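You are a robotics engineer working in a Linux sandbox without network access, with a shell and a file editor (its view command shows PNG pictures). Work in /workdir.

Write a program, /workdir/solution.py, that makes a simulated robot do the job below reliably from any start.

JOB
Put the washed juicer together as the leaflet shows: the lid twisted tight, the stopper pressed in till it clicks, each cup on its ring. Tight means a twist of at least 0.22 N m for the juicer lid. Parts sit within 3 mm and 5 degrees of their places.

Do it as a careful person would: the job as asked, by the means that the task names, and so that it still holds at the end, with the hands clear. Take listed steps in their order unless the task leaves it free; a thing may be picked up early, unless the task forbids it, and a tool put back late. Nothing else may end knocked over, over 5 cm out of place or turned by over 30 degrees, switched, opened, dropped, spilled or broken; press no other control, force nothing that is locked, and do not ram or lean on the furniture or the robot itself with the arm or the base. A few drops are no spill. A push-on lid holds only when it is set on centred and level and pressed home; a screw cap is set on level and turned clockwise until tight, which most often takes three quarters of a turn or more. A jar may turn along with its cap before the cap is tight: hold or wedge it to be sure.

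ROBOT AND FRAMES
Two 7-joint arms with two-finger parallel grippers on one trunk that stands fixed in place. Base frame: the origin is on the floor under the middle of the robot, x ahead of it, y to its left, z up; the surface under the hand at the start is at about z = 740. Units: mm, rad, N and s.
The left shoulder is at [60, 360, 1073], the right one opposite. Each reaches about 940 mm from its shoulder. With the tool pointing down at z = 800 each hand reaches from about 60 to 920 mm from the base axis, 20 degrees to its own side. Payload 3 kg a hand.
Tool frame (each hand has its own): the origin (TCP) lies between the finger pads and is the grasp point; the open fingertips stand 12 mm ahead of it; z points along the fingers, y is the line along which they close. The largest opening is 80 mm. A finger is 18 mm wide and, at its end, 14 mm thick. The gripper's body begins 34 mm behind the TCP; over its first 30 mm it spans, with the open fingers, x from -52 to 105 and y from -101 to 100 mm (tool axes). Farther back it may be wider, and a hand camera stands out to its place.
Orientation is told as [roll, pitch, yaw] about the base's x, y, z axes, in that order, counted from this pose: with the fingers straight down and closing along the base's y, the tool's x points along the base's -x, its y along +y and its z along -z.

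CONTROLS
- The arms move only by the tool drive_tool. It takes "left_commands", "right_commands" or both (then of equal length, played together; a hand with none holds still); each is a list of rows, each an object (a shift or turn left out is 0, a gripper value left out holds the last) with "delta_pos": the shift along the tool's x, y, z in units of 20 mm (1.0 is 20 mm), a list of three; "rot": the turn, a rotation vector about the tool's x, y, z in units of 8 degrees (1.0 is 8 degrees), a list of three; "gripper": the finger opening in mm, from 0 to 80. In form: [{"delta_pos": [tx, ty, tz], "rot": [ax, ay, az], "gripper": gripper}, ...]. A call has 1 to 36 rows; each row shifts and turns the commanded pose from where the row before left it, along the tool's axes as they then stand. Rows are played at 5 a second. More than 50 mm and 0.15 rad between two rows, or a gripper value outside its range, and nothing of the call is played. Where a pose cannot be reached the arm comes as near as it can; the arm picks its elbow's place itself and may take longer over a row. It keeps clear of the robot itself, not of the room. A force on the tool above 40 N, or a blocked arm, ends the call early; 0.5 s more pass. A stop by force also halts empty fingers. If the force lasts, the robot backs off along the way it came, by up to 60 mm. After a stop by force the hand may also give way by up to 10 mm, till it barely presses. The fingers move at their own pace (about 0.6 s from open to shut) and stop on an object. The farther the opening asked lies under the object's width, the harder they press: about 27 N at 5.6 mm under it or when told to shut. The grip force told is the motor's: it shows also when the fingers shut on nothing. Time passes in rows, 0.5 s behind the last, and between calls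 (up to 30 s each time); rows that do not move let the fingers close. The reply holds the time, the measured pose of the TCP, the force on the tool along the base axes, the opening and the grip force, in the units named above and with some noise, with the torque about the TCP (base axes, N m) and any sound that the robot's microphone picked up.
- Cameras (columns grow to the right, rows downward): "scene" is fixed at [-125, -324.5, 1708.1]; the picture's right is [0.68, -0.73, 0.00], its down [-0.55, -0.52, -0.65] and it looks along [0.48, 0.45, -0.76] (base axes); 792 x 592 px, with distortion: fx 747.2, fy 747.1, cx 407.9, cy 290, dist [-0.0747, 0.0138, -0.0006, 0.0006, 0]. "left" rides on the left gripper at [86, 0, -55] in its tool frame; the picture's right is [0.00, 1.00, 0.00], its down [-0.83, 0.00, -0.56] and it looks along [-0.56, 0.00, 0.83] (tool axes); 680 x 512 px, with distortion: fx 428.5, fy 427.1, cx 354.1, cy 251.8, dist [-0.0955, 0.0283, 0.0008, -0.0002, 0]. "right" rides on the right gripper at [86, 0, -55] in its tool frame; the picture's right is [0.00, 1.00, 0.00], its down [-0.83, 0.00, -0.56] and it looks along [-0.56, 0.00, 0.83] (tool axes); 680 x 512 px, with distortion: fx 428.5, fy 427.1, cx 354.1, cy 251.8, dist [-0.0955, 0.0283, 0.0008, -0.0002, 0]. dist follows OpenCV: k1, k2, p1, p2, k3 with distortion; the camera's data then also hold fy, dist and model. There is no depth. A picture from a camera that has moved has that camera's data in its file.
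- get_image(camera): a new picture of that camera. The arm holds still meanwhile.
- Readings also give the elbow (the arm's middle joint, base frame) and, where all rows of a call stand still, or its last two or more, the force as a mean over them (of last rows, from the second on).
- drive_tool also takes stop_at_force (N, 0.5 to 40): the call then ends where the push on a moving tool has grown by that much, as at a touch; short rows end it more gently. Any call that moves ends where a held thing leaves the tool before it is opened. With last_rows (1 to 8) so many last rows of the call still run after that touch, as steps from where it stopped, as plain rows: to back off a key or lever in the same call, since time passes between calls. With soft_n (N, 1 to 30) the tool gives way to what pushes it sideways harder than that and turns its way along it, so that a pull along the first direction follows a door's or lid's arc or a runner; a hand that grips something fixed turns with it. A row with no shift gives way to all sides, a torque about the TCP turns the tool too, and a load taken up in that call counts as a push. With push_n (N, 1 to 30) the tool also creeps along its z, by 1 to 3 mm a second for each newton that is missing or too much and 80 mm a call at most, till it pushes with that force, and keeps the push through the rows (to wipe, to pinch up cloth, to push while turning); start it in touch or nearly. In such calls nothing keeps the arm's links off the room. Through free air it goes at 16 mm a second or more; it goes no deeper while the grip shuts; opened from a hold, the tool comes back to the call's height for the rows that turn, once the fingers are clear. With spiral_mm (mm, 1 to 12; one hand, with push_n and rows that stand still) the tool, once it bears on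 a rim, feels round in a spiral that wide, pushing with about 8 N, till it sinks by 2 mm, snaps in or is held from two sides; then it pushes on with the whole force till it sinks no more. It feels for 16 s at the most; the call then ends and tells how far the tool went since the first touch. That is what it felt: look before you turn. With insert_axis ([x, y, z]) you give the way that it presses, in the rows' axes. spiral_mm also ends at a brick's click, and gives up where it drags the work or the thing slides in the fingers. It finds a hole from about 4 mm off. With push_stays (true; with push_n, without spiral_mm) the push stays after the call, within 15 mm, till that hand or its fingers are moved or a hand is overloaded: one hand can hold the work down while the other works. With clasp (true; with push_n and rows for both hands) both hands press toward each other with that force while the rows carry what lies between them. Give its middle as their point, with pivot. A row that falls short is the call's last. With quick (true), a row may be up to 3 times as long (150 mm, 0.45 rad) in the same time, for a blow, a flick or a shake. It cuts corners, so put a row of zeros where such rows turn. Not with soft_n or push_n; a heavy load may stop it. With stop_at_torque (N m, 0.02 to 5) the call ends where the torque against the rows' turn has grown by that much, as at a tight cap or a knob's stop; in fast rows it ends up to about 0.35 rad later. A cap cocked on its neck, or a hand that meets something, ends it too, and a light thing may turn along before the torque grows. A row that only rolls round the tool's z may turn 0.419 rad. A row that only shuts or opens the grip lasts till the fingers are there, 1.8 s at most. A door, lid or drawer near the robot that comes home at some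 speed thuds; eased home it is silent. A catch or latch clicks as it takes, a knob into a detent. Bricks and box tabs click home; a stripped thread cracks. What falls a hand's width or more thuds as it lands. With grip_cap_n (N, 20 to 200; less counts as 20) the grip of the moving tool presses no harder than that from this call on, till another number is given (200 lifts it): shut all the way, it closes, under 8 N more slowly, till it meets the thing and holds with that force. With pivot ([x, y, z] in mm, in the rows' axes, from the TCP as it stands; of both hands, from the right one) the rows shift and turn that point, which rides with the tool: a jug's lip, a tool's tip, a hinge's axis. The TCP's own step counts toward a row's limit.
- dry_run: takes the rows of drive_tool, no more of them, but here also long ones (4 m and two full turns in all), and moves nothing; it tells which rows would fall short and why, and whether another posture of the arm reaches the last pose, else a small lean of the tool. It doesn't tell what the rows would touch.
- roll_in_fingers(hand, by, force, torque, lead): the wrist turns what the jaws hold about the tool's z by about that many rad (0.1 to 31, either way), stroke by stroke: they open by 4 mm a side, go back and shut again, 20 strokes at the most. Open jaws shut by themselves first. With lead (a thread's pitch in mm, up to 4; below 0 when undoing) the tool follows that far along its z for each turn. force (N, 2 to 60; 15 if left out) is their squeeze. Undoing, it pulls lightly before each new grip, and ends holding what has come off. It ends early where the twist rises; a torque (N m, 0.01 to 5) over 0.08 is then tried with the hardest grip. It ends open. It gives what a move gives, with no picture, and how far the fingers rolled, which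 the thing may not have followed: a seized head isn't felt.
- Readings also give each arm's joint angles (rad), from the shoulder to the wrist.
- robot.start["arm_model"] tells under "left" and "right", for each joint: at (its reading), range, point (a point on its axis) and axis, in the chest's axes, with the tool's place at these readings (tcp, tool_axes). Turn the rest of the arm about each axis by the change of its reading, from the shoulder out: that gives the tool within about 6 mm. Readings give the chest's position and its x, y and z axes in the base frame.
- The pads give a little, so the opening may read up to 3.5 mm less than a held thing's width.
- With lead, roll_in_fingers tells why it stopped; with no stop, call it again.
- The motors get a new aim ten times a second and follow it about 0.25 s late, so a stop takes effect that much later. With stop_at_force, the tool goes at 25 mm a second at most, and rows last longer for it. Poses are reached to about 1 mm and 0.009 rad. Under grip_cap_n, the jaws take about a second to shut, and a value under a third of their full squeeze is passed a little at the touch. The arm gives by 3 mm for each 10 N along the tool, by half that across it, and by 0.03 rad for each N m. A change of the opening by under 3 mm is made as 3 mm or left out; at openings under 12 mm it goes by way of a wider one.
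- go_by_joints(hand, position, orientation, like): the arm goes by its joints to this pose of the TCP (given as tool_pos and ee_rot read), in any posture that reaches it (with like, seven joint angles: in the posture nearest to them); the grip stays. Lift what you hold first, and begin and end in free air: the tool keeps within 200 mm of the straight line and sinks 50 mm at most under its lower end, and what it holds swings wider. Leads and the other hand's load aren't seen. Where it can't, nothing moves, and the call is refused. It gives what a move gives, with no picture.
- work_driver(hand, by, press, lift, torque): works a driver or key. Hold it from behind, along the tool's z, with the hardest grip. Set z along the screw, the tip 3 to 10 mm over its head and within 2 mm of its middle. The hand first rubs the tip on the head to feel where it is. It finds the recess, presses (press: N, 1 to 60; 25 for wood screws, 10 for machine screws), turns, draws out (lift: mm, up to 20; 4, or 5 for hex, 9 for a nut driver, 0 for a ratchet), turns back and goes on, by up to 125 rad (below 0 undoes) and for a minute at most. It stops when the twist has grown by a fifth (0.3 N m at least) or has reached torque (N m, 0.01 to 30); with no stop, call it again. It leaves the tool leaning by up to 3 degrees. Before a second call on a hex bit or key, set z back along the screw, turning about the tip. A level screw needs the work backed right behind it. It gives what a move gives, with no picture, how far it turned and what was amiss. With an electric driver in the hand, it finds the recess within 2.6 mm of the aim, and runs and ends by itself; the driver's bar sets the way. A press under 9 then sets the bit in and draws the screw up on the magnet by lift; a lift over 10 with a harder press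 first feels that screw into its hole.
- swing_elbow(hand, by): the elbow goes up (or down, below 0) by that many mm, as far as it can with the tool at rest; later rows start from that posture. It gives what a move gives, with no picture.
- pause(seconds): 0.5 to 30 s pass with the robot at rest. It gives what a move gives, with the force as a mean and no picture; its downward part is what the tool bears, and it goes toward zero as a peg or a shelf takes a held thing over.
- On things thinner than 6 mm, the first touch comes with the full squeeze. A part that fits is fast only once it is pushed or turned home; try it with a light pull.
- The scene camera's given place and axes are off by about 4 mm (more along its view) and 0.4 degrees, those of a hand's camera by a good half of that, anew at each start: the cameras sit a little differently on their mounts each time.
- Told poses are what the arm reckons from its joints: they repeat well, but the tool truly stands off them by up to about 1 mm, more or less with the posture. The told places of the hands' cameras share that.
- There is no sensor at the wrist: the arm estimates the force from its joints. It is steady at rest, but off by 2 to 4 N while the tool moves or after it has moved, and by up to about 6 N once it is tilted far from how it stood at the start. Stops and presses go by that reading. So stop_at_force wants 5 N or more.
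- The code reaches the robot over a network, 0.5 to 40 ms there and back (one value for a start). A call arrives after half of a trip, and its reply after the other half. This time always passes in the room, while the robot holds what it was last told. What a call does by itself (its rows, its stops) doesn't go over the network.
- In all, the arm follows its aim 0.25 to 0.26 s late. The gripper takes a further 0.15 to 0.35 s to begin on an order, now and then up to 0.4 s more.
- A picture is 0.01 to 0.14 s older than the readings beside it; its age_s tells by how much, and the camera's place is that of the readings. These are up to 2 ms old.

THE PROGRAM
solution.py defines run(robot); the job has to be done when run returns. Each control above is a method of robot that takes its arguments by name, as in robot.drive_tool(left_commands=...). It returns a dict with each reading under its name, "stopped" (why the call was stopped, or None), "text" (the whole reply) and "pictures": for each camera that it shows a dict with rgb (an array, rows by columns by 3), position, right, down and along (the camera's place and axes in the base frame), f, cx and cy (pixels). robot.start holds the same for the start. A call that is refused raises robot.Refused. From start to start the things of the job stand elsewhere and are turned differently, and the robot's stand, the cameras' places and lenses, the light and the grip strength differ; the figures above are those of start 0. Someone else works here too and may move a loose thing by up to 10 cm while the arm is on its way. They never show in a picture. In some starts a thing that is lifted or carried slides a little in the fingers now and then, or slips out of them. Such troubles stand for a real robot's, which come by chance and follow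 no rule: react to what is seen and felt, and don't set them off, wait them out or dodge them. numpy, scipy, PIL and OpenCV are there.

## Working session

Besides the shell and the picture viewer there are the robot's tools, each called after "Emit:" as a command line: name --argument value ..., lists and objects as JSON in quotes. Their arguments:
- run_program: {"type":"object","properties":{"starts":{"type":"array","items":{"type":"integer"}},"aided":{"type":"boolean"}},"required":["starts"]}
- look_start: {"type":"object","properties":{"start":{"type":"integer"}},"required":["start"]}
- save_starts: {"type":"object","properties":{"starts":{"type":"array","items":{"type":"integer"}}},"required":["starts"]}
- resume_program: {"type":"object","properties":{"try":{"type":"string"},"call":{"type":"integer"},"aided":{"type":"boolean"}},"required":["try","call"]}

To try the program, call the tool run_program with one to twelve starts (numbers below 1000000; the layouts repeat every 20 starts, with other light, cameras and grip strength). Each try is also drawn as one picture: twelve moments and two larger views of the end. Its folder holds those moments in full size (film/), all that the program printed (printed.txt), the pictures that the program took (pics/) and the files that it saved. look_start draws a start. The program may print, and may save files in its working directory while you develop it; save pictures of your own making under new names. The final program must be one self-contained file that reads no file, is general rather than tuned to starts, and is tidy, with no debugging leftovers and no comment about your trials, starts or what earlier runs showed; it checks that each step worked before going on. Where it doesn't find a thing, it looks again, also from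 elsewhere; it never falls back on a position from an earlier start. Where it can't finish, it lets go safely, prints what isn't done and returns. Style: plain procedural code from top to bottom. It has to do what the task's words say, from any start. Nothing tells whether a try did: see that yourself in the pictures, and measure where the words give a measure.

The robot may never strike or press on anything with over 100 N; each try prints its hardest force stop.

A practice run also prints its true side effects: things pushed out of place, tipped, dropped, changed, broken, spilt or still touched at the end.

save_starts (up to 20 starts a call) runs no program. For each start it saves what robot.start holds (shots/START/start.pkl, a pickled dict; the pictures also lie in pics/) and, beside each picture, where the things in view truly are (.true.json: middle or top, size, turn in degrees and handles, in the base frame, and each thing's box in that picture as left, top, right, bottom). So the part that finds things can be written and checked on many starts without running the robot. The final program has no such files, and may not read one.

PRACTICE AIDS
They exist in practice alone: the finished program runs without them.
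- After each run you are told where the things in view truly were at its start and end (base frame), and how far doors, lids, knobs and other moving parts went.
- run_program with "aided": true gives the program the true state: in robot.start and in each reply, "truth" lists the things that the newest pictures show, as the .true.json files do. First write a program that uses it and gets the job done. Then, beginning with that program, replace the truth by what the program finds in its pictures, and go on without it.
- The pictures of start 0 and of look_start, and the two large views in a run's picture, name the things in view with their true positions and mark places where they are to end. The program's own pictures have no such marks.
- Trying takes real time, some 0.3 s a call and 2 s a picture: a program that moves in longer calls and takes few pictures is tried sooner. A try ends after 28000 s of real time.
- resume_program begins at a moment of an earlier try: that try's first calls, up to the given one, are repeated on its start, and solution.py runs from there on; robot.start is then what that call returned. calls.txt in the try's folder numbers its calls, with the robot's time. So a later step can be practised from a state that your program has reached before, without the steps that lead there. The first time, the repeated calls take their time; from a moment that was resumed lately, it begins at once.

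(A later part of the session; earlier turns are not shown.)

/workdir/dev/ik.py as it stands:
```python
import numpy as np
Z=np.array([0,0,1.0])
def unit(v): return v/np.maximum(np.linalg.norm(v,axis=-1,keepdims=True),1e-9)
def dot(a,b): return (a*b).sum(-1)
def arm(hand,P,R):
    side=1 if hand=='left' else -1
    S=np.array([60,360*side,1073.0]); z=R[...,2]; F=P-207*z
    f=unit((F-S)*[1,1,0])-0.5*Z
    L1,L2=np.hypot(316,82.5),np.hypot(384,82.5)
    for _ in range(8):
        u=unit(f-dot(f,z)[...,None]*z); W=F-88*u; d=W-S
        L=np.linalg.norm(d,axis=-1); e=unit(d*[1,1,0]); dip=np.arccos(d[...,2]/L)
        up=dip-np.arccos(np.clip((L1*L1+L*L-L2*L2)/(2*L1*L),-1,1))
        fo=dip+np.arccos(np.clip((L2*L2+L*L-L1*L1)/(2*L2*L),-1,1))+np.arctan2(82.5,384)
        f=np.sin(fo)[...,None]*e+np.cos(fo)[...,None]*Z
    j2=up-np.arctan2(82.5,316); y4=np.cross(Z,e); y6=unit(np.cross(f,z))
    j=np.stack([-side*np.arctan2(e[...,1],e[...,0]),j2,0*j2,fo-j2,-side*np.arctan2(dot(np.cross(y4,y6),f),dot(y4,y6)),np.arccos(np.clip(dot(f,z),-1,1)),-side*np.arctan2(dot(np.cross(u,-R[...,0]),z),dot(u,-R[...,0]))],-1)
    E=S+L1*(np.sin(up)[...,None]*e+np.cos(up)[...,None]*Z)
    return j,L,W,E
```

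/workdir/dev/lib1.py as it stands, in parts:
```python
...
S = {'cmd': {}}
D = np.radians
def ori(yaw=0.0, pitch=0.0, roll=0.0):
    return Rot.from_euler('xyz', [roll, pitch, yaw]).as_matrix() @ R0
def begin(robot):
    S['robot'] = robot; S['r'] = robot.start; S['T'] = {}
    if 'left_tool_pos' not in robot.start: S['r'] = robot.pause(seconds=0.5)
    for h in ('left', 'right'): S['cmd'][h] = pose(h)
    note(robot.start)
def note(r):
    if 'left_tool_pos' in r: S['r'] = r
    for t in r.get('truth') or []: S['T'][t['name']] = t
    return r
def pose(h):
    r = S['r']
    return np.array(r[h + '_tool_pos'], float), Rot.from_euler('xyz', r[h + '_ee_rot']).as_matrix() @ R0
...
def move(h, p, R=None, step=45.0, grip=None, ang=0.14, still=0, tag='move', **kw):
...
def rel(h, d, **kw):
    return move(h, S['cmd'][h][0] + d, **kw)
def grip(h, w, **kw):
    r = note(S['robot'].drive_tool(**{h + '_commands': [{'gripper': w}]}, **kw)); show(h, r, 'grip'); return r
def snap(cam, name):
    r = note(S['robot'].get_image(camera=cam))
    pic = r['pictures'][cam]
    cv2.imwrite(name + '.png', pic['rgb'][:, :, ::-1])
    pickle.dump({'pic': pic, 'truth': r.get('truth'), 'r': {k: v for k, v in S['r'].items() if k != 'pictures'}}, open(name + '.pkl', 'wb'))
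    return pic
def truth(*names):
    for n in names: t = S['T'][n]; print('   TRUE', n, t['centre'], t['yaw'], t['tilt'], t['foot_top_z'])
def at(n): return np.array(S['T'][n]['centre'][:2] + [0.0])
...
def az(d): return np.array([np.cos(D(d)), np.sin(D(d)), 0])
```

```bash
cd /workdir/dev; python3 -c "
import numpy as np
from ik import *
from lib1 import ori,D
np.set_printoptions(suppress=True,precision=2,linewidth=200)
for M in [(520,150),(741,106),(512,-15),(626,-43),(697,72)]:
  for pitch in (55,):
    for dy in (0,20,-20):
      print(M,pitch,dy)
      for r in (100,150):
        j,L,W,E=arm('right',np.array([M[0],M[1]-r,808.]),ori(D(-90+dy),D(pitch))); print('  R',j,round(L),end=' ')
        j,L,W,E=arm('left',np.array([M[0],M[1]+r,808.]),ori(D(90-dy),D(pitch))); print('  L',j,round(L))
for yaw in range(-180,180,30):
    j,L,W,E=arm('right',np.array([446,-225,808.]),ori(D(yaw),D(55))); print(yaw,'  R',j,round(L),end=' ')
    j,L,W,E=arm('left',np.array([608,638,808.]),ori(D(yaw),D(55))); print('  L',j,round(L))
"
```

```text
(520, 150) 55 0
  R [0.6  0.6  0.   2.06 1.78 0.76 0.59] 506   L [-0.03  0.45  0.    2.33  1.3   1.02  0.43] 431
  R [0.51 0.55 0.   2.15 1.73 0.81 0.55] 483   L [-0.15  0.45  0.    2.32  1.19  1.06  0.42] 436
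(520, 150) 55 20
  R [0.54 0.66 0.   1.94 1.37 0.96 0.66] 535   L [-0.04  0.53  0.    2.18  0.96  1.17  0.44] 475
  R [0.45 0.62 0.   2.02 1.33 1.   0.61] 515   L [-0.14  0.54  0.    2.16  0.88  1.22  0.42] 480
(520, 150) 55 -20
  R [0.68 0.57 0.   2.09 2.27 0.59 0.44] 496   L [0.01 0.38 0.   2.46 1.71 0.88 0.37] 396
  R [0.59 0.51 0.   2.2  2.21 0.65 0.42] 469   L [-0.11  0.39  0.    2.45  1.58  0.92  0.38] 398
(741, 106) 55 0
  R [0.35 1.01 0.   1.32 1.29 0.93 1.01] 655   L [0.03 0.9  0.   1.52 1.15 1.11 0.84] 624
  R [0.28 0.96 0.   1.4  1.28 0.97 0.96] 643   L [-0.05  0.9   0.    1.51  1.1   1.16  0.82] 625
(741, 106) 55 20
  R [0.3  1.21 0.   0.95 1.02 1.28 1.05] 698   L [0.01 1.07 0.   1.19 0.9  1.42 0.83] 673
  R [0.24 1.14 0.   1.07 1.01 1.3  0.98] 688   L [-0.07  1.07  0.    1.17  0.85  1.47  0.8 ] 676
(741, 106) 55 -20
  R [0.43 0.93 0.   1.48 1.64 0.62 0.96] 630   L [0.09 0.79 0.   1.71 1.49 0.84 0.81] 585
  R [0.35 0.88 0.   1.56 1.63 0.68 0.9 ] 615   L [-0.    0.79  0.    1.72  1.42  0.89  0.8 ] 584
(512, -15) 55 0
  R [0.28 0.46 0.   2.31 1.58 0.9  0.46] 438   L [0.35 0.48 0.   2.28 1.63 0.88 0.47] 446
  R [0.17 0.44 0.   2.34 1.48 0.94 0.44] 429   L [0.24 0.45 0.   2.33 1.54 0.92 0.45] 434
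(512, -15) 55 20
  R [0.24 0.53 0.   2.17 1.2  1.07 0.5 ] 476   L [0.3  0.55 0.   2.15 1.24 1.05 0.52] 483
  R [0.14 0.52 0.   2.2  1.12 1.1  0.47] 469   L [0.2  0.53 0.   2.18 1.16 1.08 0.49] 473
(512, -15) 55 -20
  R [0.35 0.41 0.   2.4  2.03 0.77 0.37] 413   L [0.42 0.43 0.   2.36 2.09 0.74 0.37] 424
  R [0.23 0.39 0.   2.44 1.93 0.82 0.36] 400   L [0.31 0.4  0.   2.42 1.99 0.79 0.36] 407
(626, -43) 55 0
  R [0.17 0.65 0.   1.97 1.37 0.97 0.64] 528   L [0.33 0.69 0.   1.89 1.47 0.9  0.7 ] 545
  R [0.07 0.64 0.   1.99 1.29 1.01 0.62] 524   L [0.24 0.66 0.   1.94 1.41 0.94 0.66] 534
(626, -43) 55 20
  R [0.14 0.75 0.   1.78 1.04 1.2  0.66] 572   L [0.28 0.79 0.   1.71 1.12 1.13 0.72] 586
  R [0.05 0.74 0.   1.79 0.98 1.23 0.62] 569   L [0.2  0.76 0.   1.76 1.08 1.17 0.68] 577
(626, -43) 55 -20
  R [0.23 0.58 0.   2.09 1.77 0.77 0.58] 498   L [0.4  0.63 0.   1.99 1.89 0.69 0.61] 522
  R [0.13 0.57 0.   2.12 1.69 0.82 0.56] 490   L [0.3  0.6  0.   2.05 1.83 0.74 0.59] 507
(697, 72) 55 0
  R [0.33 0.86 0.   1.59 1.36 0.91 0.87] 611   L [0.09 0.79 0.   1.71 1.24 1.04 0.76] 586
  R [0.25 0.83 0.   1.65 1.33 0.96 0.82] 599   L [0.01 0.79 0.   1.72 1.18 1.09 0.74] 585
(697, 72) 55 20
  R [0.28 0.99 0.   1.34 1.06 1.21 0.89] 653   L [0.07 0.92 0.   1.46 0.95 1.31 0.76] 634
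  R [0.21 0.96 0.   1.4  1.03 1.24 0.84] 643   L [-0.01  0.92  0.    1.46  0.9   1.36  0.73] 634
(697, 72) 55 -20
  R [0.4  0.79 0.   1.71 1.75 0.65 0.8 ] 586   L [0.16 0.71 0.   1.87 1.6  0.8  0.72] 552
  R [0.32 0.75 0.   1.78 1.71 0.71 0.76] 571   L [0.06 0.69 0.   1.89 1.54 0.85 0.71] 547
-180   R [ 0.44  0.22  0.    2.75 -2.64  0.81 -0.1 ] 304   L [-0.52  0.56  0.    2.1   2.31  0.58  0.43] 495
-150   R [0.28 0.21 0.   2.76 2.86 0.8  0.06] 301   L [-0.47  0.56  0.    2.08 -3.04  0.46 -0.06] 501
-120   R [0.13 0.25 0.   2.7  2.1  0.85 0.2 ] 322   L [-0.4   0.57  0.    2.1  -2.15  0.63 -0.49] 495
-90   R [0.04 0.33 0.   2.55 1.43 0.97 0.32] 367   L [-0.29  0.64  0.    1.98 -1.47  0.91 -0.65] 524
-60   R [0.03 0.44 0.   2.34 0.91 1.16 0.35] 429   L [-0.24  0.79  0.    1.69 -0.98  1.25 -0.67] 589
-30   R [0.11 0.54 0.   2.13 0.52 1.36 0.28] 488   L [-0.27  1.01  0.    1.27 -0.62  1.64 -0.57] 663
0   R [0.24 0.62 0.   1.98 0.2  1.5  0.12] 526   L [-0.35  1.37  0.    0.56 -0.33  2.11 -0.38] 719
30   R [ 0.39  0.63  0.    1.96 -0.11  1.51 -0.07] 531   L [-0.48  1.42  0.    0.47  0.04  2.22  0.05] 737
60   R [ 0.53  0.57  0.    2.07 -0.42  1.41 -0.24] 501   L [-0.61  1.25  0.    0.8   0.39  1.98  0.42] 710
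90   R [ 0.62  0.47  0.    2.28 -0.79  1.22 -0.34] 447   L [-0.68  0.96  0.    1.37  0.69  1.56  0.6 ] 648
120   R [ 0.65  0.36  0.    2.5  -1.26  1.02 -0.33] 384   L [-0.7   0.75  0.    1.77  1.06  1.18  0.67] 574
150   R [ 0.58  0.27  0.    2.66 -1.89  0.88 -0.24] 333   L [-0.63  0.62  0.    2.02  1.59  0.85  0.63] 515
```

```bash
cd /workdir; cat > dev/e9.py <<'EOF'
def run(robot):
    begin(robot)
    M = np.array([520.0, 149.5, 0]); by = -93.0
    T = M + 82.5 * az(by)
    move('right', [480, -100, 1000], ori(D(by + 180), D(-15)), grip=0)
    move('right', T + Z * 915 + 3 * az(by)); snap('right', 'h0')
    rel('right', -Z * 28, step=4, stop_at_force=6); snap('right', 'h1'); truth('pulp gate', 'juicer bowl')
    r = rel('right', -Z * 1.0, still=2)
    for i in range(14):
        r = rel('left', -Z * 1.5, still=2, tag='press'); print('     R', r['right_ft_force'], r['right_tool_pos'])
        if i % 2 or 'click' in r['text']: snap('left', 'stop_g%d' % i); truth('spout stopper', 'juicer bowl')
        if r['left_ft_force'][2] > 33 or 'click' in r['text']: break
    print(r['text'])
    move('left', pose('left')[0] + Z * 1, still=2); grip('left', 40); rel('left', Z * 40 - 10 * az(by)); rel('right', Z * 40 + 10 * az(by)); snap('left', 's1'); snap('right', 's2'); truth('pulp gate', 'spout stopper', 'juicer bowl')
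    move('left', [480, 400, 1050], ori())
    move('right', [520, -100, 1050])
    # hopper
    H = at('feed hopper'); R = ori(D(60)); u = -R[:, 1]
    move('right', H + 42.25 * u + Z * 1000, R, grip=25); move('right', H + 42.25 * u + Z * 830); snap('right', 'hop_a'); H = at('feed hopper')
    move('right', H + 42.25 * u + Z * 805); move('right', H + 42.25 * u + Z * 790.5, step=10); grip('right', 0); rel('right', Z * 40, step=15); snap('right', 'hop_b'); truth('feed hopper')
    rel('right', Z * 220); move('right', M + 42.25 * u + Z * 1050); move('right', M + 42.25 * u + Z * 1035); snap('right', 'hop_c'); truth('feed hopper')
    rel('right', M - at('feed hopper')); snap('right', 'hop_d'); truth('feed hopper')
    rel('right', -Z * 40, step=5, stop_at_force=6); snap('right', 'hop_e'); truth('feed hopper', 'juicer lid')
    grip('right', 20); rel('right', Z * 50); snap('right', 'hop_f'); truth('feed hopper', 'juicer lid')
    H = at('food pusher')
    move('right', H + Z * 1080, ori(D(20)), grip=50); move('right', H + Z * 880); snap('right', 'pu_a'); H = at('food pusher')
    move('right', H + Z * 850); move('right', H + Z * 822, step=10); grip('right', 0); rel('right', Z * 40, step=15); snap('right', 'pu_b'); truth('food pusher')
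    rel('right', Z * 250); move('right', M + Z * 1110); move('right', M + Z * 1095); snap('right', 'pu_c'); truth('food pusher')
    rel('right', M - at('food pusher')); snap('right', 'pu_d'); truth('food pusher')
    rel('right', -Z * 100, step=5, stop_at_force=6); snap('right', 'pu_e'); truth('food pusher', 'feed hopper')
    grip('right', 40); rel('right', Z * 50); snap('right', 'pu_f'); truth('food pusher', 'feed hopper')
    for h, name, yaw0, yaw1, d in (('right', 'pulp cup', -70, -90, az(-90)), ('left', 'juice cup', 90, 90, az(90))):
        if h == 'right': move(h, [480, -200, 1050], ori(0, D(20)))
        else: yaw0 = -70
        H = at(name); R = ori(D(yaw0), D(55)); b = az(yaw0)
        move(h, H + Z * 950 + b * 60, R, grip=80); move(h, H + Z * 830 + b * 60); snap(h, h + '_cup_a'); H = at(name)
        move(h, H + Z * 803 + b * 40); snap(h, h + '_cup_b'); move(h, H + Z * 803 + b * 2.5, step=15); grip(h, 0); rel(h, Z * 40, step=15); snap(h, h + '_cup_c'); truth(name)
        rel(h, Z * 80); T = M + 100 * d
        if h == 'left': move(h, [560, 480, 930], ori(0, D(55)))
        move(h, T + 60 * d + Z * 920, ori(D(yaw1), D(55))); move(h, T + 55 * d + Z * 813); snap(h, h + '_cup_d'); truth(name)
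        rel(h, T - at(name), step=15); snap(h, h + '_cup_e'); truth(name)
        rel(h, -Z * 8, step=4, stop_at_force=6); grip(h, 75); rel(h, 60 * d + Z * 10); snap(h, h + '_cup_f'); truth(name, 'juicer bowl')
        rel(h, 60 * d + Z * 150); snap(h, h + '_cup_g')
EOF
cat dev/lib1.py dev/e9.py > solution.py
```

```text
(no output)
```

Emit:
resume_program --try "runs/012_start0" --call 260 --aided true

```text
start 0: the program ran to its end; ended at 400 s after 111 calls; force stops 0; side effects: none; picture: runs/013_start0/film.png
truly, at the start (base frame, mm): juicer motor middle [520.0, 150.0, 803.0], turned -90.0 degrees; juicer bowl middle [694.0, 478.0, 765.0], turned -77.0 degrees; shaft seal middle [557.0, 485.0, 746.0], turned 69.0 degrees; sweeper cage middle [352.0, 377.0, 767.0], turned 120.0 degrees; juice strainer middle [473.0, 375.0, 772.0], turned 1.0 degrees; juicer auger middle [301.0, 121.0, 777.0], turned 107.0 degrees; feed hopper middle [742.0, -275.0, 762.0], turned 156.0 degrees; food pusher middle [378.0, -80.0, 784.0], turned -86.0 degrees; pulp gate middle [559.0, 338.0, 756.0], turned -96.0 degrees; juice cup middle [608.0, 638.0, 778.0], turned -71.0 degrees; pulp cup middle [446.0, -225.0, 778.0], turned 95.0 degrees; juicer lid middle [516.0, -89.0, 787.0], turned 98.0 degrees; spout stopper middle [348.0, -168.0, 752.0], turned -92.0 degrees; juicer leaflet middle [787.0, 120.0, 873.0], turned -95.0 degrees; stopper block middle [385.0, 150.0, 749.0], turned -90.0 degrees
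truly, at the end (base frame, mm): juicer motor middle [520.0, 150.0, 803.0], turned -90.0 degrees; juicer bowl middle [517.0, 153.0, 860.0], turned -92.0 degrees; sweeper cage middle [520.0, 150.0, 866.0], turned 118.0 degrees; juice strainer middle [521.0, 151.0, 871.0], turned 0.0 degrees; juicer auger middle [520.0, 150.0, 885.0], turned 90.0 degrees; feed hopper middle [635.0, 2.0, 762.0], turned -13.0 degrees; food pusher middle [378.0, -80.0, 784.0], turned -86.0 degrees; pulp gate middle [516.0, 68.0, 864.0], turned -92.0 degrees; juice cup middle [519.0, 250.0, 785.0], turned 89.0 degrees; pulp cup middle [653.0, 133.0, 768.0], turned -145.0 degrees; juicer lid middle [520.0, 150.0, 922.0], turned -83.0 degrees; spout stopper middle [524.0, 238.0, 865.0], turned 156.0 degrees; stopper block middle [385.0, 150.0, 749.0], turned -90.0 degrees; juicer leaflet middle [787.0, 120.0, 873.0], turned -95.0 degrees
0.02, 0.03] w 75.2 0.1 t 375.8 
   TRUE pulp cup [653.0, 133.0, 768.0] -145.0 88 [729.0, 808.0]
   TRUE juicer bowl [517.0, 153.0, 860.0] -92.0 0 [835.0, 885.0]
move r [ 342.8 -558.6  963.1] err [ -44.2 -349.6   -1.9] [ 1  0 -2] F [-0.7, 0.4, -1.2] T [-0.03, -0.24, -0.25] w 75.2 0.0 t 377.2 
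move l [628.4 581.9 950.2] err [-0.1  0.3  0.2] [-2  5 -4] F [1.5, -0.8, 0.6] T [-0.01, 0.01, -0.09] w 80.0 0.0 t 380.0 
move l [628.8 582.  830.2] err [0.3 0.4 0.2] [ 1  3 -1] F [1.3, 0.4, 0.4] T [-0.03, 0.12, -0.12] w 80.0 0.1 t 381.1 
move l [621.2 600.4 802.6] err [-0.5 -0.  -0.4] [-1  4 -2] F [1.8, 0.2, -0.5] T [0.07, 0.12, -0.13] w 80.0 0.0 t 382.0 
move l [608.7 635.8 803.3] err [-0.2  0.1  0.3] [-3  3 -3] F [1.0, -0.2, -1.1] T [0.18, 0.15, -0.19] w 80.0 0.0 t 383.2 
grip l [608.7 635.7 803.5]  F [1.1, -0.2, -1.1] T [0.17, 0.16, -0.19] w 58.2 26.8 t 384.8 
move l [608.9 636.5 842.8] err [ 0.   0.8 -0.2] [-4  4 -3] F [1.9, 0.2, -0.8] T [0.03, 0.2, -0.09] w 58.2 27.3 t 385.9 
   TRUE juice cup [608.0, 639.0, 817.0] -71.0 0 [779.0, 855.0]
move l [609.3 635.5 922.4] err [ 0.4 -0.2 -0.6] [-1  2  2] F [0.1, -0.8, 1.5] T [-0.15, 0.04, -0.15] w 58.2 27.0 t 387.7 
move l [560.8 480.7 930. ] err [0.8 0.7 0. ] [ 3  2 -2] F [-0.3, -1.0, 0.4] T [-0.22, -0.17, -0.36] w 58.2 27.1 t 390.2 
move l [520.8 310.1 919.1] err [ 0.8  0.6 -0.9] [-5  1 -1] F [-0.2, 1.7, -0.4] T [-0.13, -0.04, 0.1] w 58.2 27.2 t 393.1 
move l [520.7 304.9 813. ] err [0.7 0.4 0. ] [-5 -1 -2] F [-0.2, 0.8, 0.9] T [-0.03, -0.18, -0.19] w 58.2 26.6 t 394.2 
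   TRUE juice cup [521.0, 302.0, 788.0] 89.0 0 [750.0, 826.0]
move l [519.3 252.3 813. ] err [0.3 0.3 0. ] [-5  0 -4] F [-0.4, 1.8, 0.4] T [-0.1, 0.06, -0.07] w 58.2 26.7 t 395.6 
   TRUE juice cup [519.0, 250.0, 788.0] 89.0 0 [749.0, 826.0]
move l [519.3 252.  810.3] err [0.3 0.  5.3] [-5 -1 -2] F [-0.2, 1.4, 2.9] T [0.17, 0.02, -0.09] w 58.2 27.0 t 396.7 stopped in row 2 (left hand): the force on the tool changed by as much as was asked; the commanded pose now lies on the row's line, as far along as the tool got
grip l [519.3 252.  810.3]  F [0.0, 1.0, 2.2] T [0.14, 0.05, -0.1] w 75.2 0.0 t 397.8 
move l [520.  312.1 820.3] err [0.7 0.1 0. ] [ 0  0 -1] F [-0.2, -0.4, 1.5] T [0.09, 0.12, -0.08] w 75.2 0.0 t 398.7 
   TRUE juice cup [519.0, 250.0, 785.0] 89.0 0 [747.0, 823.0]
   TRUE juicer bowl [517.0, 153.0, 860.0] -92.0 0 [835.0, 885.0]
move l [520.3 371.8 970.9] err [ 1.  -0.2  0.6] [3 1 1] F [-0.4, 1.9, 2.3] T [0.15, -0.07, 0.05] w 75.2 0.0 t 400.1
```

```bash
cd /workdir; cut -c1-250 runs/013_start0/printed.txt | sed -n 1,125p | sed -e 's/ T \[[^]]*\]//' 
```

```text
move r [ 480.5 -100.3  999.6] err [ 0.5 -0.3 -0.4] [0 5 0] F [-0.5, -0.3, -1.1] w 0.0 21.1 t 288.3 
move r [515.7  63.5 914.3] err [ 0.2 -0.6 -0.7] [-4 -2 -1] F [-0.4, -0.7, -1.2] w 0.0 20.8 t 290.1 
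move r [516.   63.8 893.1] err [ 0.5 -0.3  6.1] [-2 -2 -1] F [1.2, -0.2, 1.0] w 0.0 21.3 t 292.2 stopped in row 7 (right hand): the force on the tool changed by as much as was asked; the commanded pose now lies on the row's line
   TRUE pulp gate [517.0, 68.0, 864.0] -92.0 1 [848.0, 880.0]
   TRUE juicer bowl [517.0, 153.0, 860.0] -92.0 0 [835.0, 885.0]
move r [515.7  64.2 893.1] err [-0.3  0.4  1. ] [ 2 -2  1] F [0.3, -0.7, 1.7] w 0.0 20.0 t 293.4 
press l [523.7 238.5 878.8] err [-0.1  0.2  1.5] [0 0 0] F [-1.5, 2.2, 3.5] w 20.8 26.7 t 294.5 
     R [0.2, -0.7, 1.6] [515.7, 64.2, 893.1]
press l [523.8 238.5 878.7] err [0.  0.2 2.9] [0 0 0] F [-3.2, 2.0, 8.7] w 20.8 26.8 t 295.6 
     R [0.4, -0.6, 1.6] [515.7, 64.1, 893.1]
   TRUE spout stopper [524.0, 239.0, 866.0] 156.0 0 [854.0, 878.0]
   TRUE juicer bowl [517.0, 153.0, 860.0] -92.0 0 [835.0, 885.0]
press l [523.9 238.4 878.7] err [0.1 0.1 4.4] [0 0 0] F [-4.2, 2.2, 11.2] w 20.8 27.1 t 296.8 
     R [0.3, -0.7, 1.5] [515.6, 64.1, 893.1]
press l [524.  238.5 878.5] err [0.2 0.2 5.7] [0 0 0] F [-5.6, 2.3, 15.9] w 20.8 27.2 t 297.9 
     R [0.4, -0.8, 2.1] [515.5, 64.1, 893.4]
   TRUE spout stopper [524.0, 239.0, 866.0] 156.0 0 [854.0, 878.0]
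   TRUE juicer bowl [517.0, 153.0, 860.0] -92.0 0 [835.0, 885.0]
press l [524.1 238.5 878.3] err [0.3 0.2 7. ] [0 0 0] F [-6.3, 2.3, 18.4] w 20.8 27.1 t 299.1 
     R [0.2, -1.0, 2.7] [515.7, 64.0, 893.6]
press l [524.2 238.6 878.2] err [0.4 0.3 8.4] [ 0  1 -1] F [-6.9, 2.2, 20.9] w 20.8 27.0 t 300.2 
     R [0.1, -1.2, 3.5] [515.6, 64.0, 893.9]
   TRUE spout stopper [525.0, 239.0, 866.0] 156.0 0 [854.0, 878.0]
   TRUE juicer bowl [517.0, 153.0, 860.0] -92.0 1 [834.0, 886.0]
press l [524.3 238.7 877.9] err [0.5 0.4 9.6] [ 0 -1 -1] F [-5.9, 0.4, 22.9] w 20.8 26.9 t 301.4 
     R [0.1, -1.4, 4.4] [515.8, 64.0, 894.6]
press l [524.2 238.5 877.2] err [ 0.4  0.2 10.4] [ 2 -1 -1] F [-7.2, 0.3, 27.3] w 20.8 27.4 t 302.6 heard: snap
     R [0.1, -1.2, 5.6] [515.4, 64.1, 895.0]
   TRUE spout stopper [525.0, 239.0, 865.0] 156.0 0 [853.0, 877.0]
   TRUE juicer bowl [517.0, 153.0, 861.0] -92.0 1 [834.0, 888.0]
press l [524.3 238.5 877.1] err [ 0.5  0.2 11.8] [ 2 -1 -1] F [-7.3, 0.2, 28.4] w 20.8 26.8 t 303.7 
     R [0.0, -1.2, 5.9] [515.4, 64.1, 895.2]
press l [524.3 238.6 876.9] err [ 0.5  0.3 13.1] [ 2 -1 -3] F [-8.5, 0.2, 33.1] w 20.8 26.8 t 304.9 
     R [0.0, -0.9, 6.8] [515.5, 64.3, 895.8]
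   TRUE spout stopper [525.0, 239.0, 864.0] 156.0 1 [852.0, 876.0]
   TRUE juicer bowl [517.0, 153.0, 861.0] -92.0 1 [833.0, 889.0]
time: 304.9
left_tool_pos: [524.3, 238.6, 876.9]
left_ee_rot: [0.005, -0.258, -1.623]
left_ft_force: [-8.5, 0.2, 33.1]
left_mean force: [-8.79, 0.26, 33.26]
left_wrist_torque: [-0.31, 0.18, -0.09]
left_grip_width: 20.8
left_finger_force: 26.8
left_joint angles: [-0.295, 0.164, 0.506, 2.484, 0.374, 0.499, -1.745]
left_elbow: [189.0, 356.9, 1372.9]
right_tool_pos: [515.5, 64.3, 895.8]
right_ee_rot: [-0.004, -0.263, 1.519]
right_ft_force: [0.0, -0.9, 6.8]
right_mean force: [0.1, -0.87, 6.65]
right_wrist_torque: [-0.15, -0.06, -0.01]
right_grip_width: 0.0
right_finger_force: 21.2
right_joint angles: [2.836, -0.771, -2.075, 2.033, -0.789, 0.646, -0.328]
right_elbow: [319.2, -366.0, 1272.0]
left joints allow a turn about the tool's z of: [2.967, -3.84]
chest position: [-0.9, -0.3, 1072.9]
chest axes: [[1.0, 0.0, 0.0009], [0.0, 1.0, 0.0004], [-0.0009, -0.0004, 1.0]]
move l [523.5 238.7 878.3] err [-0.8  0.1  0.4] [1 4 1] F [-2.0, 0.2, 1.3] w 21.1 27.1 t 306.0 
grip l [524.4 239.1 878.2]  F [-0.6, 1.9, 0.4] w 40.0 0.0 t 307.2 
move l [524.8 249.1 918.5] err [-0.   0.5  0.6] [1 4 1] F [-1.5, 1.1, 0.5] w 40.0 0.0 t 308.0 
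move r [515.8  53.7 930.6] err [ 0.3 -0.1 -1.5] [ 0 -2  0] F [0.8, 0.7, -1.9] w 0.0 20.6 t 308.8 
   TRUE pulp gate [517.0, 68.0, 864.0] -92.0 0 [848.0, 880.0]
   TRUE spout stopper [524.0, 239.0, 865.0] 156.0 0 [853.0, 877.0]
   TRUE juicer bowl [517.0, 153.0, 860.0] -92.0 0 [835.0, 885.0]
move l [ 479.4  400.8 1049.9] err [-0.6  0.8 -0.1] [-2  2  2] F [-0.7, 1.7, 0.4] w 40.0 0.0 t 311.9 
move r [ 519.9  -99.8 1050. ] err [-0.1  0.2  0. ] [ 2 -5  1] F [-0.2, -0.9, -1.7] w 0.0 21.5 t 313.4 
move r [ 777.8 -296.3  999.7] err [-0.8 -0.2 -0.3] [ 3  4 -2] F [-1.0, 0.3, -0.5] w 25.0 0.1 t 315.5 
move r [ 777.9 -296.1  829. ] err [-0.7  0.  -1. ] [-2  1  0] F [-0.4, -0.5, -0.4] w 25.0 0.0 t 316.9 
move r [ 778.4 -295.5  804.4] err [-0.2  0.6 -0.6] [-1  3  0] F [0.5, -0.6, -0.6] w 25.0 0.1 t 317.6 
move r [ 778.1 -294.9  789.2] err [-0.5  1.2 -1.3] [-1  3  0] F [0.0, 0.7, -0.6] w 25.0 0.0 t 318.6 
grip r [ 778.  -294.9  789. ]  F [-0.2, 0.8, -0.7] w 3.8 27.0 t 319.7 
move r [ 778.9 -296.2  830.4] err [ 0.3 -0.1 -0.1] [-2  1  0] F [-0.3, -0.1, -2.2] w 3.8 26.7 t 321.6 
   TRUE feed hopper [742.0, -276.0, 804.0] 157.0 0 [781.0, 826.0]
move r [ 779.1 -295.9 1050.2] err [ 0.5  0.2 -0.3] [-1  3  0] F [-0.8, 0.9, -1.7] w 3.8 27.2 t 323.3 
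move r [ 596.9   50.6 1051. ] err [ 40.3 -77.8   1. ] [2 4 7] F [0.8, -0.2, -1.5] w 3.8 26.7 t 326.1 right hand out of reach, approached as far as the arm can: row 10 (row 10: joint 1 at its end (1 is at the shoulder); short b
move r [ 596.9   50.8 1036. ] err [ 40.3 -77.6   1. ] [ 2  3 -2] F [-0.3, -1.0, -1.3] w 3.8 26.9 t 326.8 
   TRUE feed hopper [560.0, 72.0, 1009.0] 156.0 0 [987.0, 1032.0]
move r [ 595.7   53.7 1035.9] err [  79.1 -152.2    0.9] [ 2  3 -2] F [0.4, 0.8, -1.2] w 3.8 26.5 t 327.6 right hand out of reach, approached as far as the arm can: row 1 (row 1: joint 1 at its end (1 is at the shoulder); short
   TRUE feed hopper [559.0, 74.0, 1009.0] 156.0 0 [987.0, 1032.0]
move r [595.6  54.  995.9] err [  79.  -151.9    0.9] [ 2  3 -2] F [0.8, 0.9, -1.6] w 3.8 26.6 t 329.9 
   TRUE feed hopper [559.0, 75.0, 969.0] 156.0 0 [946.0, 992.0]
   TRUE juicer lid [520.0, 150.0, 922.0] -83.0 0 [875.0, 970.0]
grip r [595.6  54.  995.9]  F [0.7, 0.9, -1.0] w 19.8 0.1 t 331.9 heard: thud
move r [ 596.3   52.  1045.5] err [  79.7 -153.9    0.5] [ 2  3 -2] F [0.6, -0.4, -1.0] w 19.8 0.0 t 332.9 
   TRUE feed hopper [633.0, 15.0, 762.0] -22.0 180 [740.0, 785.0]
   TRUE juicer lid [520.0, 150.0, 922.0] -83.0 0 [875.0, 970.0]
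move r [ 456.5 -231.4 1079.6] err [  78.5 -151.4   -0.4] [ 1 -3 -2] F [-0.3, 0.6, -0.9] w 49.6 0.0 t 335.1 
move r [ 456.  -231.6  880.1] err [ 7.800e+01 -1.516e+02  1.000e-01] [ 1  4 -1] F [0.0, 0.4, -0.7] w 49.6 0.1 t 336.6 
move r [ 456.3 -231.2  849.9] err [ 7.830e+01 -1.512e+02 -1.000e-01] [ 1  3 -1] F [0.1, -0.3, 0.6] w 49.6 0.0 t 337.4 
move r [ 456.3 -230.2  827.6] err [  78.3 -150.2    5.6] [17  3  0] F [0.8, 0.9, 14.3] w 49.9 0.6 t 338.6 
grip r [ 456.1 -231.3  821.9]  F [0.7, 1.6, -1.1] w 3.8 26.5 t 339.9 
move r [ 455.7 -231.3  862.4] err [  77.7 -151.3    0.4] [2 5 0] F [-0.2, -0.1, -2.9] w 3.8 27.1 t 341.0 
   TRUE food pusher [378.0, -80.0, 784.0] -86.0 0 [740.0, 828.0]
move r [ 456.7 -232.2 1112.5] err [  78.7 -152.2    0.5] [ 1  4 -2] F [1.0, 0.4, -1.6] w 3.8 26.9 t 342.8 
move r [ 598.2   -3.2 1111. ] err [  78.2 -152.7    1. ] [ 1  4 -2] F [0.1, 0.0, -1.5] w 3.8 27.0 t 344.5 
move r [ 599.    -3.1 1096. ] err [  79.  -152.6    1. ] [ 1  5 -2] F [1.1, -0.2, -2.0] w 3.8 27.0 t 345.2 
   TRUE food pusher [378.0, -80.0, 784.0] -86.0 0 [740.0, 828.0]
move r [ 617.6   29.3 1096.1] err [ -44.4 -349.7    1.1] [ 4  5 -2] F [-0.9, 0.4, -1.9] w 3.8 27.0 t 346.1 right hand out of reach, approached as far as the arm can: row 1 (row 1: joint 1 at its end (1 is at the shoulder); short
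   TRUE food pusher [378.0, -80.0, 784.0] -86.0 0 [740.0, 828.0]
move r [618.5  29.5 996. ] err [ -43.5 -349.5    1. ] [ 2  4 -2] F [-0.8, 0.2, -0.7] w 3.8 27.6 t 350.7 
   TRUE food pusher [378.0, -80.0, 784.0] -86.0 0 [740.0, 828.0]
   TRUE feed hopper [633.0, 15.0, 762.0] -22.0 180 [740.0, 785.0]
grip r [618.7  29.3 995.7]  F [-0.5, 0.1, 0.4] w 39.7 0.0 t 351.8 heard: thud
move r [ 618.4   29.1 1045.6] err [ -43.6 -349.9    0.6] [ 2  4 -2] F [0.1, -0.5, -0.9] w 39.7 0.0 t 352.8 
   TRUE food pusher [378.0, -80.0, 784.0] -86.0 0 [740.0, 828.0]
   TRUE feed hopper [635.0, 2.0, 762.0] -13.0 180 [740.0, 785.0]
move r [ 436.6 -549.1 1049.7] err [-4.340e+01 -3.491e+02 -3.000e-01] [1 0 2] F [0.3, -0.7, -1.9] w 39.7 0.0 t 356.9 
move r [ 629.9 -272.9  950. ] err [ -43.6 -349.5    0. ] [3 4 3] F [0.5, 0.0, -1.7] w 79.7 0.1 t 360.2 
move r [ 629.9 -272.7  829.9] err [-4.360e+01 -3.493e+02 -1.000e-01] [4 4 5] F [-0.6, -0.2, -1.1] w 79.7 0.1 t 361.4 
move r [ 622.3 -253.3  802.9] err [-4.440e+01 -3.487e+02 -1.000e-01] [4 3 3] F [0.2, -0.2, -1.2] w 79.7 0.0 t 362.2 
move r [ 609.5 -218.6  803.4] err [ -44.4 -349.3    0.4] [3 4 5] F [0.1, -1.4, -1.5] w 79.7 0.1 t 363.4 
grip r [ 609.5 -218.7  803.5]  F [0.1, -1.3, -1.5] w 0.0 21.3 t 364.9 
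move r [ 609.6 -218.2  843.5] err [ -44.3 -348.9    0.5] [1 1 5] F [-0.3, -0.2, -2.1] w 0.0 21.2 t 366.0 
   TRUE pulp cup [653.0, 133.0, 768.0] -145.0 88 [729.0, 808.0]
move r [ 609.7 -218.8  923.4] err [ -44.2 -349.5    0.4] [-1  2  3] F [0.4, 0.3, -1.4] w 0.0 20.8 t 367.0 
move r [ 475.9 -360.1  920.2] err [-4.410e+01 -3.496e+02  2.000e-01] [ 2  0 -1] F [1.3, -0.3, -0.9] w 0.0 20.7 t 368.7 
move r [ 475.6 -354.3  813. ] err [ -44.4 -348.8    0. ] [5 1 3] F [-1.3, 0.7, -0.8] w 0.0 21.7 t 369.8 
   TRUE pulp cup [653.0, 133.0, 768.0] -145.0 88 [729.0, 808.0]
move r [ 342.4 -438.2  812.4] err [ -44.6 -349.2   -0.6] [0 0 2] F [0.0, 0.8, -0.4] w 0.0 21.1 t 372.6 
   TRUE pulp cup [653.0, 133.0, 768.0] -145.0 88 [729.0, 808.0]
move r [ 342.6 -438.1  803.4] err [ -44.4 -349.1   -1.6] [2 2 3] F [-0.3, 0.8, -0.5] w 0.0 21.2 t 373.6 
grip r [ 342.6 -438.2  803.4]  F [-0.3, 0.7, -0.5] w 75.2 0.1 t 374.9 
move r [ 343.  -498.4  814.3] err [ -44.  -349.4   -0.7] [2 1 1] F [1.5, -0.4, -1.6] w 75.2 0.1 t 375.8 
   TRUE pulp cup [653.0, 133.0, 768.0] -145.0 88 [729.0, 808.0]
```

```bash
cd /workdir; grep -n -E " 313\.[0-9] s" runs/013_start0/calls.txt; python3 - <<'EOF'
s=open('dev/e9.py').read()
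i=s.index("    # hopper")
head='''def run(robot):
    begin(robot)
    M = np.array([520.0, 150, 0]); by = -92.0
    p = np.array([480, -250, 1080.]); j = arm('right', p, ori())[0]
    r = note(robot.go_by_joints(hand='right', position=p.tolist(), orientation=[0, 0, 0], like=j.tolist())); print(j, r['text'])
    S['cmd']['right'] = pose('right')
'''
s=head+s[i:]
s=s.replace("(('right', 'pulp cup', -70, -90, az(-90)), ('left', 'juice cup', 90, 90, az(90)))","(('right', 'pulp cup', -70, -90, az(-90)),)")
open('dev/e10.py','w').write(s)
EOF
cat dev/lib1.py dev/ik.py dev/e10.py > solution.py
```

```text
289:289 313.4 s drive_tool
```

Emit:
resume_program --try "runs/013_start0" --call 289 --aided true

```text
start 0: the program ran to its end; ended at 377 s after 61 calls; force stops 0; side effects: none; picture: runs/014_start0/film.png
truly, at the start (base frame, mm): juicer motor middle [520.0, 150.0, 803.0], turned -90.0 degrees; juicer bowl middle [694.0, 478.0, 765.0], turned -77.0 degrees; shaft seal middle [557.0, 485.0, 746.0], turned 69.0 degrees; sweeper cage middle [352.0, 377.0, 767.0], turned 120.0 degrees; juice strainer middle [473.0, 375.0, 772.0], turned 1.0 degrees; juicer auger middle [301.0, 121.0, 777.0], turned 107.0 degrees; feed hopper middle [742.0, -275.0, 762.0], turned 156.0 degrees; food pusher middle [378.0, -80.0, 784.0], turned -86.0 degrees; pulp gate middle [559.0, 338.0, 756.0], turned -96.0 degrees; juice cup middle [608.0, 638.0, 778.0], turned -71.0 degrees; pulp cup middle [446.0, -225.0, 778.0], turned 95.0 degrees; juicer lid middle [516.0, -89.0, 787.0], turned 98.0 degrees; spout stopper middle [348.0, -168.0, 752.0], turned -92.0 degrees; juicer leaflet middle [787.0, 120.0, 873.0], turned -95.0 degrees; stopper block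 middle [385.0, 150.0, 749.0], turned -90.0 degrees
truly, at the end (base frame, mm): juicer motor middle [520.0, 150.0, 803.0], turned -90.0 degrees; juicer bowl middle [516.0, 153.0, 860.0], turned -92.0 degrees; sweeper cage middle [519.0, 150.0, 866.0], turned 118.0 degrees; juice strainer middle [520.0, 151.0, 871.0], turned 1.0 degrees; juicer auger middle [519.0, 151.0, 885.0], turned 91.0 degrees; feed hopper middle [520.0, 150.0, 980.0], turned 159.0 degrees; food pusher middle [520.0, 150.0, 972.0], turned -86.0 degrees; pulp gate middle [517.0, 68.0, 864.0], turned -92.0 degrees; juice cup middle [608.0, 638.0, 778.0], turned -71.0 degrees; pulp cup middle [520.0, 50.0, 785.0], turned 74.0 degrees; juicer lid middle [520.0, 150.0, 922.0], turned -82.0 degrees; spout stopper middle [522.0, 239.0, 865.0], turned 156.0 degrees; stopper block middle [385.0, 150.0, 749.0], turned -90.0 degrees; juicer leaflet middle [787.0, 120.0, 873.0], turned -95.0 degrees
 517.4  149.7 1060.4] err [-0.6 -0.5 -0.1] [0 0 0] F [0.3, 0.5, -0.7] T [-0.11, 0.05, -0.08] w 40.0 0.2 t 356.3 
   TRUE food pusher [520.0, 150.0, 972.0] -86.0 0 [927.0, 1016.0]
   TRUE feed hopper [520.0, 150.0, 980.0] 159.0 0 [958.0, 1003.0]
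move r [ 479.6 -200.5 1049.7] err [-0.4 -0.5 -0.3] [ 5  2 -2] F [0.4, -0.1, -1.3] T [0.0, 0.07, -0.07] w 40.0 0.0 t 358.5 
move r [ 466.4 -281.8  948.9] err [-0.1 -0.4 -1.1] [2 2 1] F [0.5, 0.2, -0.5] T [0.04, -0.08, -0.13] w 80.0 0.1 t 361.0 
move r [ 466.8 -282.   828.9] err [ 0.3 -0.6 -1.1] [ 4 -1  3] F [-0.5, 0.4, -0.8] T [-0.11, -0.11, -0.29] w 80.0 0.1 t 362.1 
move r [ 459.4 -262.2  801.5] err [-0.3  0.4 -1.5] [3 0 4] F [-0.7, -0.6, -0.1] T [0.02, -0.13, -0.02] w 80.0 0.1 t 362.9 
move r [ 446.5 -227.3  802.4] err [-0.4  0.  -0.6] [ 1 -1  2] F [0.8, -0.9, -1.4] T [0.26, -0.17, -0.09] w 80.0 0.1 t 364.1 
grip r [ 446.6 -227.4  802.5]  F [0.9, -0.7, -1.2] T [0.24, -0.16, -0.09] w 58.6 27.1 t 365.7 
move r [ 446.2 -227.4  842.3] err [-0.7 -0.1 -0.7] [1 0 5] F [1.2, 0.6, -2.1] T [0.09, 0.09, -0.11] w 58.6 26.4 t 366.8 
   TRUE pulp cup [446.0, -225.0, 818.0] 95.0 0 [780.0, 856.0]
move r [ 446.7 -227.4  921.9] err [-0.2 -0.1 -1.1] [0 0 4] F [0.4, -0.6, -1.9] T [0.14, -0.01, -0.21] w 58.2 26.8 t 367.8 
move r [519.  -10.3 919.7] err [-1.  -0.3 -0.3] [ 7 -1  1] F [0.8, -0.2, -0.6] T [-0.08, -0.1, -0.16] w 58.2 27.0 t 369.5 
move r [519.7  -4.3 812.4] err [-0.3  0.7 -0.6] [-2  0  2] F [0.7, 0.3, -2.5] T [-0.07, -0.07, -0.19] w 58.2 27.3 t 371.0 
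   TRUE pulp cup [520.0, -2.0, 788.0] 74.0 0 [750.0, 826.0]
move r [520.1  47.1 812.9] err [ 0.1  0.1 -0.1] [-2 -1  2] F [-1.2, 0.5, -2.1] T [-0.12, -0.23, -0.25] w 58.2 26.6 t 372.4 
   TRUE pulp cup [521.0, 49.0, 788.0] 74.0 0 [750.0, 827.0]
move r [519.8  47.5 809.4] err [-0.2  0.5  4.4] [3 0 4] F [-0.7, -0.6, -1.0] T [-0.09, -0.26, -0.17] w 58.2 26.8 t 373.6 stopped in row 2 (right hand): the force on the tool changed by as much as was asked; the commanded pose now lies on the row's line, as far along as the tool got
grip r [519.7  47.5 809.4]  F [-0.9, -0.4, -1.2] T [-0.09, -0.24, -0.16] w 75.5 0.1 t 374.5 
move r [518.8 -12.1 820.3] err [-1.   0.4  0.9] [ 0 -1  0] F [-1.0, 0.2, -1.9] T [-0.05, -0.17, -0.09] w 75.5 0.1 t 375.4 
   TRUE pulp cup [520.0, 50.0, 785.0] 74.0 0 [747.0, 823.0]
   TRUE juicer bowl [516.0, 153.0, 860.0] -92.0 0 [835.0, 885.0]
move r [518.7 -72.3 969.8] err [-1.1  0.2  0.4] [-1 -1 -2] F [0.8, -0.5, -0.4] T [0.02, -0.14, -0.11] w 75.5 0.2 t 376.9
```

```bash
cd /workdir; cut -c1-250 runs/014_start0/printed.txt | sed -e 's/ T \[[^]]*\]//' 
```

```text
[ 2.56151383e-01 -3.49016137e-01 -0.00000000e+00  2.41838452e+00
  1.32719367e-17  1.07222427e+00  2.56151383e-01] time: 316.9
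left_tool_pos: [479.8, 400.5, 1049.8]
left_ee_rot: [0.002, 0.002, 0.0]
left_ft_force: [-0.8, 0.4, 1.2]
left_wrist_torque: [-0.09, 0.05, -0.12]
left_grip_width: 40.0
left_finger_force: 0.0
left_joint angles: [-0.628, -0.407, 0.508, 2.499, 0.227, 1.016, -0.278]
left_elbow: [36.2, 293.0, 1392.1]
right_tool_pos: [480.1, -250.0, 1079.5]
right_ee_rot: [0.006, -0.002, -0.004]
right_ft_force: [0.4, 0.2, -1.4]
right_wrist_torque: [-0.17, 0.18, -0.07]
right_grip_width: 0.0
right_finger_force: 21.1
right_joint angles: [0.244, -0.349, 0.01, 2.421, 0.009, 1.068, 0.253]
right_elbow: [30.0, -367.0, 1398.1]
chest position: [-0.0, 0.0, 1072.9]
chest axes: [[1.0, 0.0, 0.0], [0.0, 1.0, 0.0], [0.0, 0.0, 1.0]]
move r [ 779.2 -295.5  999.8] err [ 0.6  0.6 -0.2] [-9  3  5] F [0.5, 0.1, -1.6] w 25.0 0.1 t 319.1 
move r [ 778.3 -296.7  830.8] err [-0.3 -0.6  0.8] [-8  0  4] F [0.0, 0.2, -1.9] w 25.0 0.0 t 321.2 
move r [ 778.5 -296.6  806. ] err [-0.1 -0.5  1. ] [-8  0  4] F [0.6, -0.2, -0.6] w 25.0 0.0 t 322.2 
move r [ 778.3 -296.4  791.3] err [-0.3 -0.3  0.8] [-8  0  4] F [1.7, 0.5, -1.0] w 25.0 0.1 t 323.1 
grip r [ 778.5 -296.4  791.6]  F [1.6, 0.3, 1.2] w 3.5 27.4 t 325.2 
move r [ 777.7 -296.4  830.3] err [-0.9 -0.3 -0.2] [-8  0  4] F [0.6, -0.5, -0.5] w 3.5 27.1 t 326.5 
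   TRUE feed hopper [741.0, -276.0, 801.0] 158.0 0 [778.0, 824.0]
move r [ 778.8 -295.3 1050.7] err [0.2 0.8 0.2] [-10   1   4] F [1.5, -0.3, -2.0] w 3.5 27.2 t 328.0 
move r [ 555.5  129.4 1048.9] err [-1.1  0.5 -1.1] [-5  1  9] F [0.6, 0.2, -1.8] w 3.5 27.2 t 330.8 
move r [ 555.4  129.2 1034.2] err [-1.2  0.3 -0.8] [-3  1  9] F [0.5, 0.2, -1.4] w 3.5 27.2 t 331.5 
   TRUE feed hopper [519.0, 150.0, 1005.0] 159.0 0 [982.0, 1028.0]
move r [ 555.4  129.2 1033.7] err [-2.2  0.3 -1.3] [-3  1  9] F [0.4, 0.4, -1.8] w 3.5 27.0 t 332.3 
   TRUE feed hopper [519.0, 149.0, 1004.0] 159.0 0 [982.0, 1027.0]
move r [ 556.7  129.  1009.4] err [-0.9  0.1 14.4] [-3  1  9] F [0.2, 0.6, -0.7] w 3.5 27.1 t 334.3 stopped in row 7 (right hand): the force on the tool changed by as much as was asked; the commanded pose now lies on the row's
   TRUE feed hopper [520.0, 149.0, 981.0] 158.0 1 [958.0, 1004.0]
   TRUE juicer lid [520.0, 150.0, 922.0] -83.0 0 [875.0, 970.0]
grip r [ 556.6  129.  1009.3]  F [-0.8, -0.6, -1.5] w 19.5 0.0 t 335.4 
move r [ 556.4  129.1 1059.4] err [-0.3  0.1  0. ] [0 0 0] F [1.3, 0.6, -1.6] w 19.5 0.0 t 336.4 
   TRUE feed hopper [519.0, 150.0, 980.0] 159.0 0 [958.0, 1003.0]
   TRUE juicer lid [520.0, 150.0, 922.0] -82.0 0 [875.0, 970.0]
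move r [ 376.6  -79.2 1079.9] err [-1.4  0.8 -0.1] [-1  3 -9] F [1.6, 1.2, -1.8] w 49.6 0.0 t 338.3 
move r [375.5 -80.2 881.2] err [-2.5 -0.2  1.2] [-5  8 -3] F [0.5, 0.6, -1.2] w 49.6 0.1 t 339.9 
move r [375.4 -79.8 851.1] err [-2.6  0.2  1.1] [-2  7 -3] F [1.2, 1.2, -2.0] w 49.6 0.1 t 340.6 
move r [375.8 -80.  822.7] err [-2.2  0.   0.7] [-3  8 -3] F [0.4, 0.9, 0.2] w 49.6 0.1 t 341.8 
grip r [375.9 -80.1 822.8]  F [-0.1, 0.9, 0.7] w 26.9 27.3 t 343.4 
move r [376.1 -80.2 862.4] err [-1.9 -0.2  0.4] [-6  3 -3] F [0.7, 0.3, -1.6] w 26.9 27.0 t 344.5 
   TRUE food pusher [378.0, -80.0, 824.0] -86.0 0 [779.0, 868.0]
move r [ 375.7  -79.2 1113.1] err [-2.3  0.8  1.1] [-9  3 -5] F [0.9, 0.5, -1.8] w 26.9 26.5 t 346.3 
move r [ 519.4  150.3 1111.1] err [-0.6  0.3  1.1] [-6  3 -5] F [1.0, 0.9, -2.0] w 26.9 27.4 t 348.2 
move r [ 520.1  150.  1095.2] err [0.1 0.  0.2] [-6  3 -5] F [0.9, -0.4, -0.4] w 26.9 26.9 t 348.9 
   TRUE food pusher [522.0, 150.0, 1056.0] -86.0 0 [1012.0, 1100.0]
move r [ 517.8  150.9 1095.2] err [-0.2  0.9  0.2] [-6  3 -5] F [-0.3, -1.7, -1.4] w 26.9 26.9 t 349.7 
   TRUE food pusher [520.0, 151.0, 1056.0] -86.0 0 [1012.0, 1100.0]
move r [ 518.   150.2 1010.5] err [ 0.   0.2 15.5] [-6  3 -5] F [0.3, -0.4, -0.1] w 26.9 27.1 t 354.2 stopped in row 19 (right hand): the force on the tool changed by as much as was asked; the commanded pose now lies on the row'
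   TRUE food pusher [520.0, 150.0, 972.0] -86.0 0 [927.0, 1016.0]
   TRUE feed hopper [520.0, 150.0, 980.0] 159.0 0 [958.0, 1003.0]
grip r [ 518.   150.2 1010.5]  F [0.2, -0.4, -0.4] w 40.0 0.1 t 355.4 
move r [ 517.4  149.7 1060.4] err [-0.6 -0.5 -0.1] [0 0 0] F [0.3, 0.5, -0.7] w 40.0 0.2 t 356.3 
   TRUE food pusher [520.0, 150.0, 972.0] -86.0 0 [927.0, 1016.0]
   TRUE feed hopper [520.0, 150.0, 980.0] 159.0 0 [958.0, 1003.0]
move r [ 479.6 -200.5 1049.7] err [-0.4 -0.5 -0.3] [ 5  2 -2] F [0.4, -0.1, -1.3] w 40.0 0.0 t 358.5 
move r [ 466.4 -281.8  948.9] err [-0.1 -0.4 -1.1] [2 2 1] F [0.5, 0.2, -0.5] w 80.0 0.1 t 361.0 
move r [ 466.8 -282.   828.9] err [ 0.3 -0.6 -1.1] [ 4 -1  3] F [-0.5, 0.4, -0.8] w 80.0 0.1 t 362.1 
move r [ 459.4 -262.2  801.5] err [-0.3  0.4 -1.5] [3 0 4] F [-0.7, -0.6, -0.1] w 80.0 0.1 t 362.9 
move r [ 446.5 -227.3  802.4] err [-0.4  0.  -0.6] [ 1 -1  2] F [0.8, -0.9, -1.4] w 80.0 0.1 t 364.1 
grip r [ 446.6 -227.4  802.5]  F [0.9, -0.7, -1.2] w 58.6 27.1 t 365.7 
move r [ 446.2 -227.4  842.3] err [-0.7 -0.1 -0.7] [1 0 5] F [1.2, 0.6, -2.1] w 58.6 26.4 t 366.8 
   TRUE pulp cup [446.0, -225.0, 818.0] 95.0 0 [780.0, 856.0]
move r [ 446.7 -227.4  921.9] err [-0.2 -0.1 -1.1] [0 0 4] F [0.4, -0.6, -1.9] w 58.2 26.8 t 367.8 
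move r [519.  -10.3 919.7] err [-1.  -0.3 -0.3] [ 7 -1  1] F [0.8, -0.2, -0.6] w 58.2 27.0 t 369.5 
move r [519.7  -4.3 812.4] err [-0.3  0.7 -0.6] [-2  0  2] F [0.7, 0.3, -2.5] w 58.2 27.3 t 371.0 
   TRUE pulp cup [520.0, -2.0, 788.0] 74.0 0 [750.0, 826.0]
move r [520.1  47.1 812.9] err [ 0.1  0.1 -0.1] [-2 -1  2] F [-1.2, 0.5, -2.1] w 58.2 26.6 t 372.4 
   TRUE pulp cup [521.0, 49.0, 788.0] 74.0 0 [750.0, 827.0]
move r [519.8  47.5 809.4] err [-0.2  0.5  4.4] [3 0 4] F [-0.7, -0.6, -1.0] w 58.2 26.8 t 373.6 stopped in row 2 (right hand): the force on the tool changed by as much as was asked; the commanded pose now lies on the row's li
grip r [519.7  47.5 809.4]  F [-0.9, -0.4, -1.2] w 75.5 0.1 t 374.5 
move r [518.8 -12.1 820.3] err [-1.   0.4  0.9] [ 0 -1  0] F [-1.0, 0.2, -1.9] w 75.5 0.1 t 375.4 
   TRUE pulp cup [520.0, 50.0, 785.0] 74.0 0 [747.0, 823.0]
   TRUE juicer bowl [516.0, 153.0, 860.0] -92.0 0 [835.0, 885.0]
move r [518.7 -72.3 969.8] err [-1.1  0.2  0.4] [-1 -1 -2] F [0.8, -0.5, -0.4] w 75.5 0.2 t 376.9 
```

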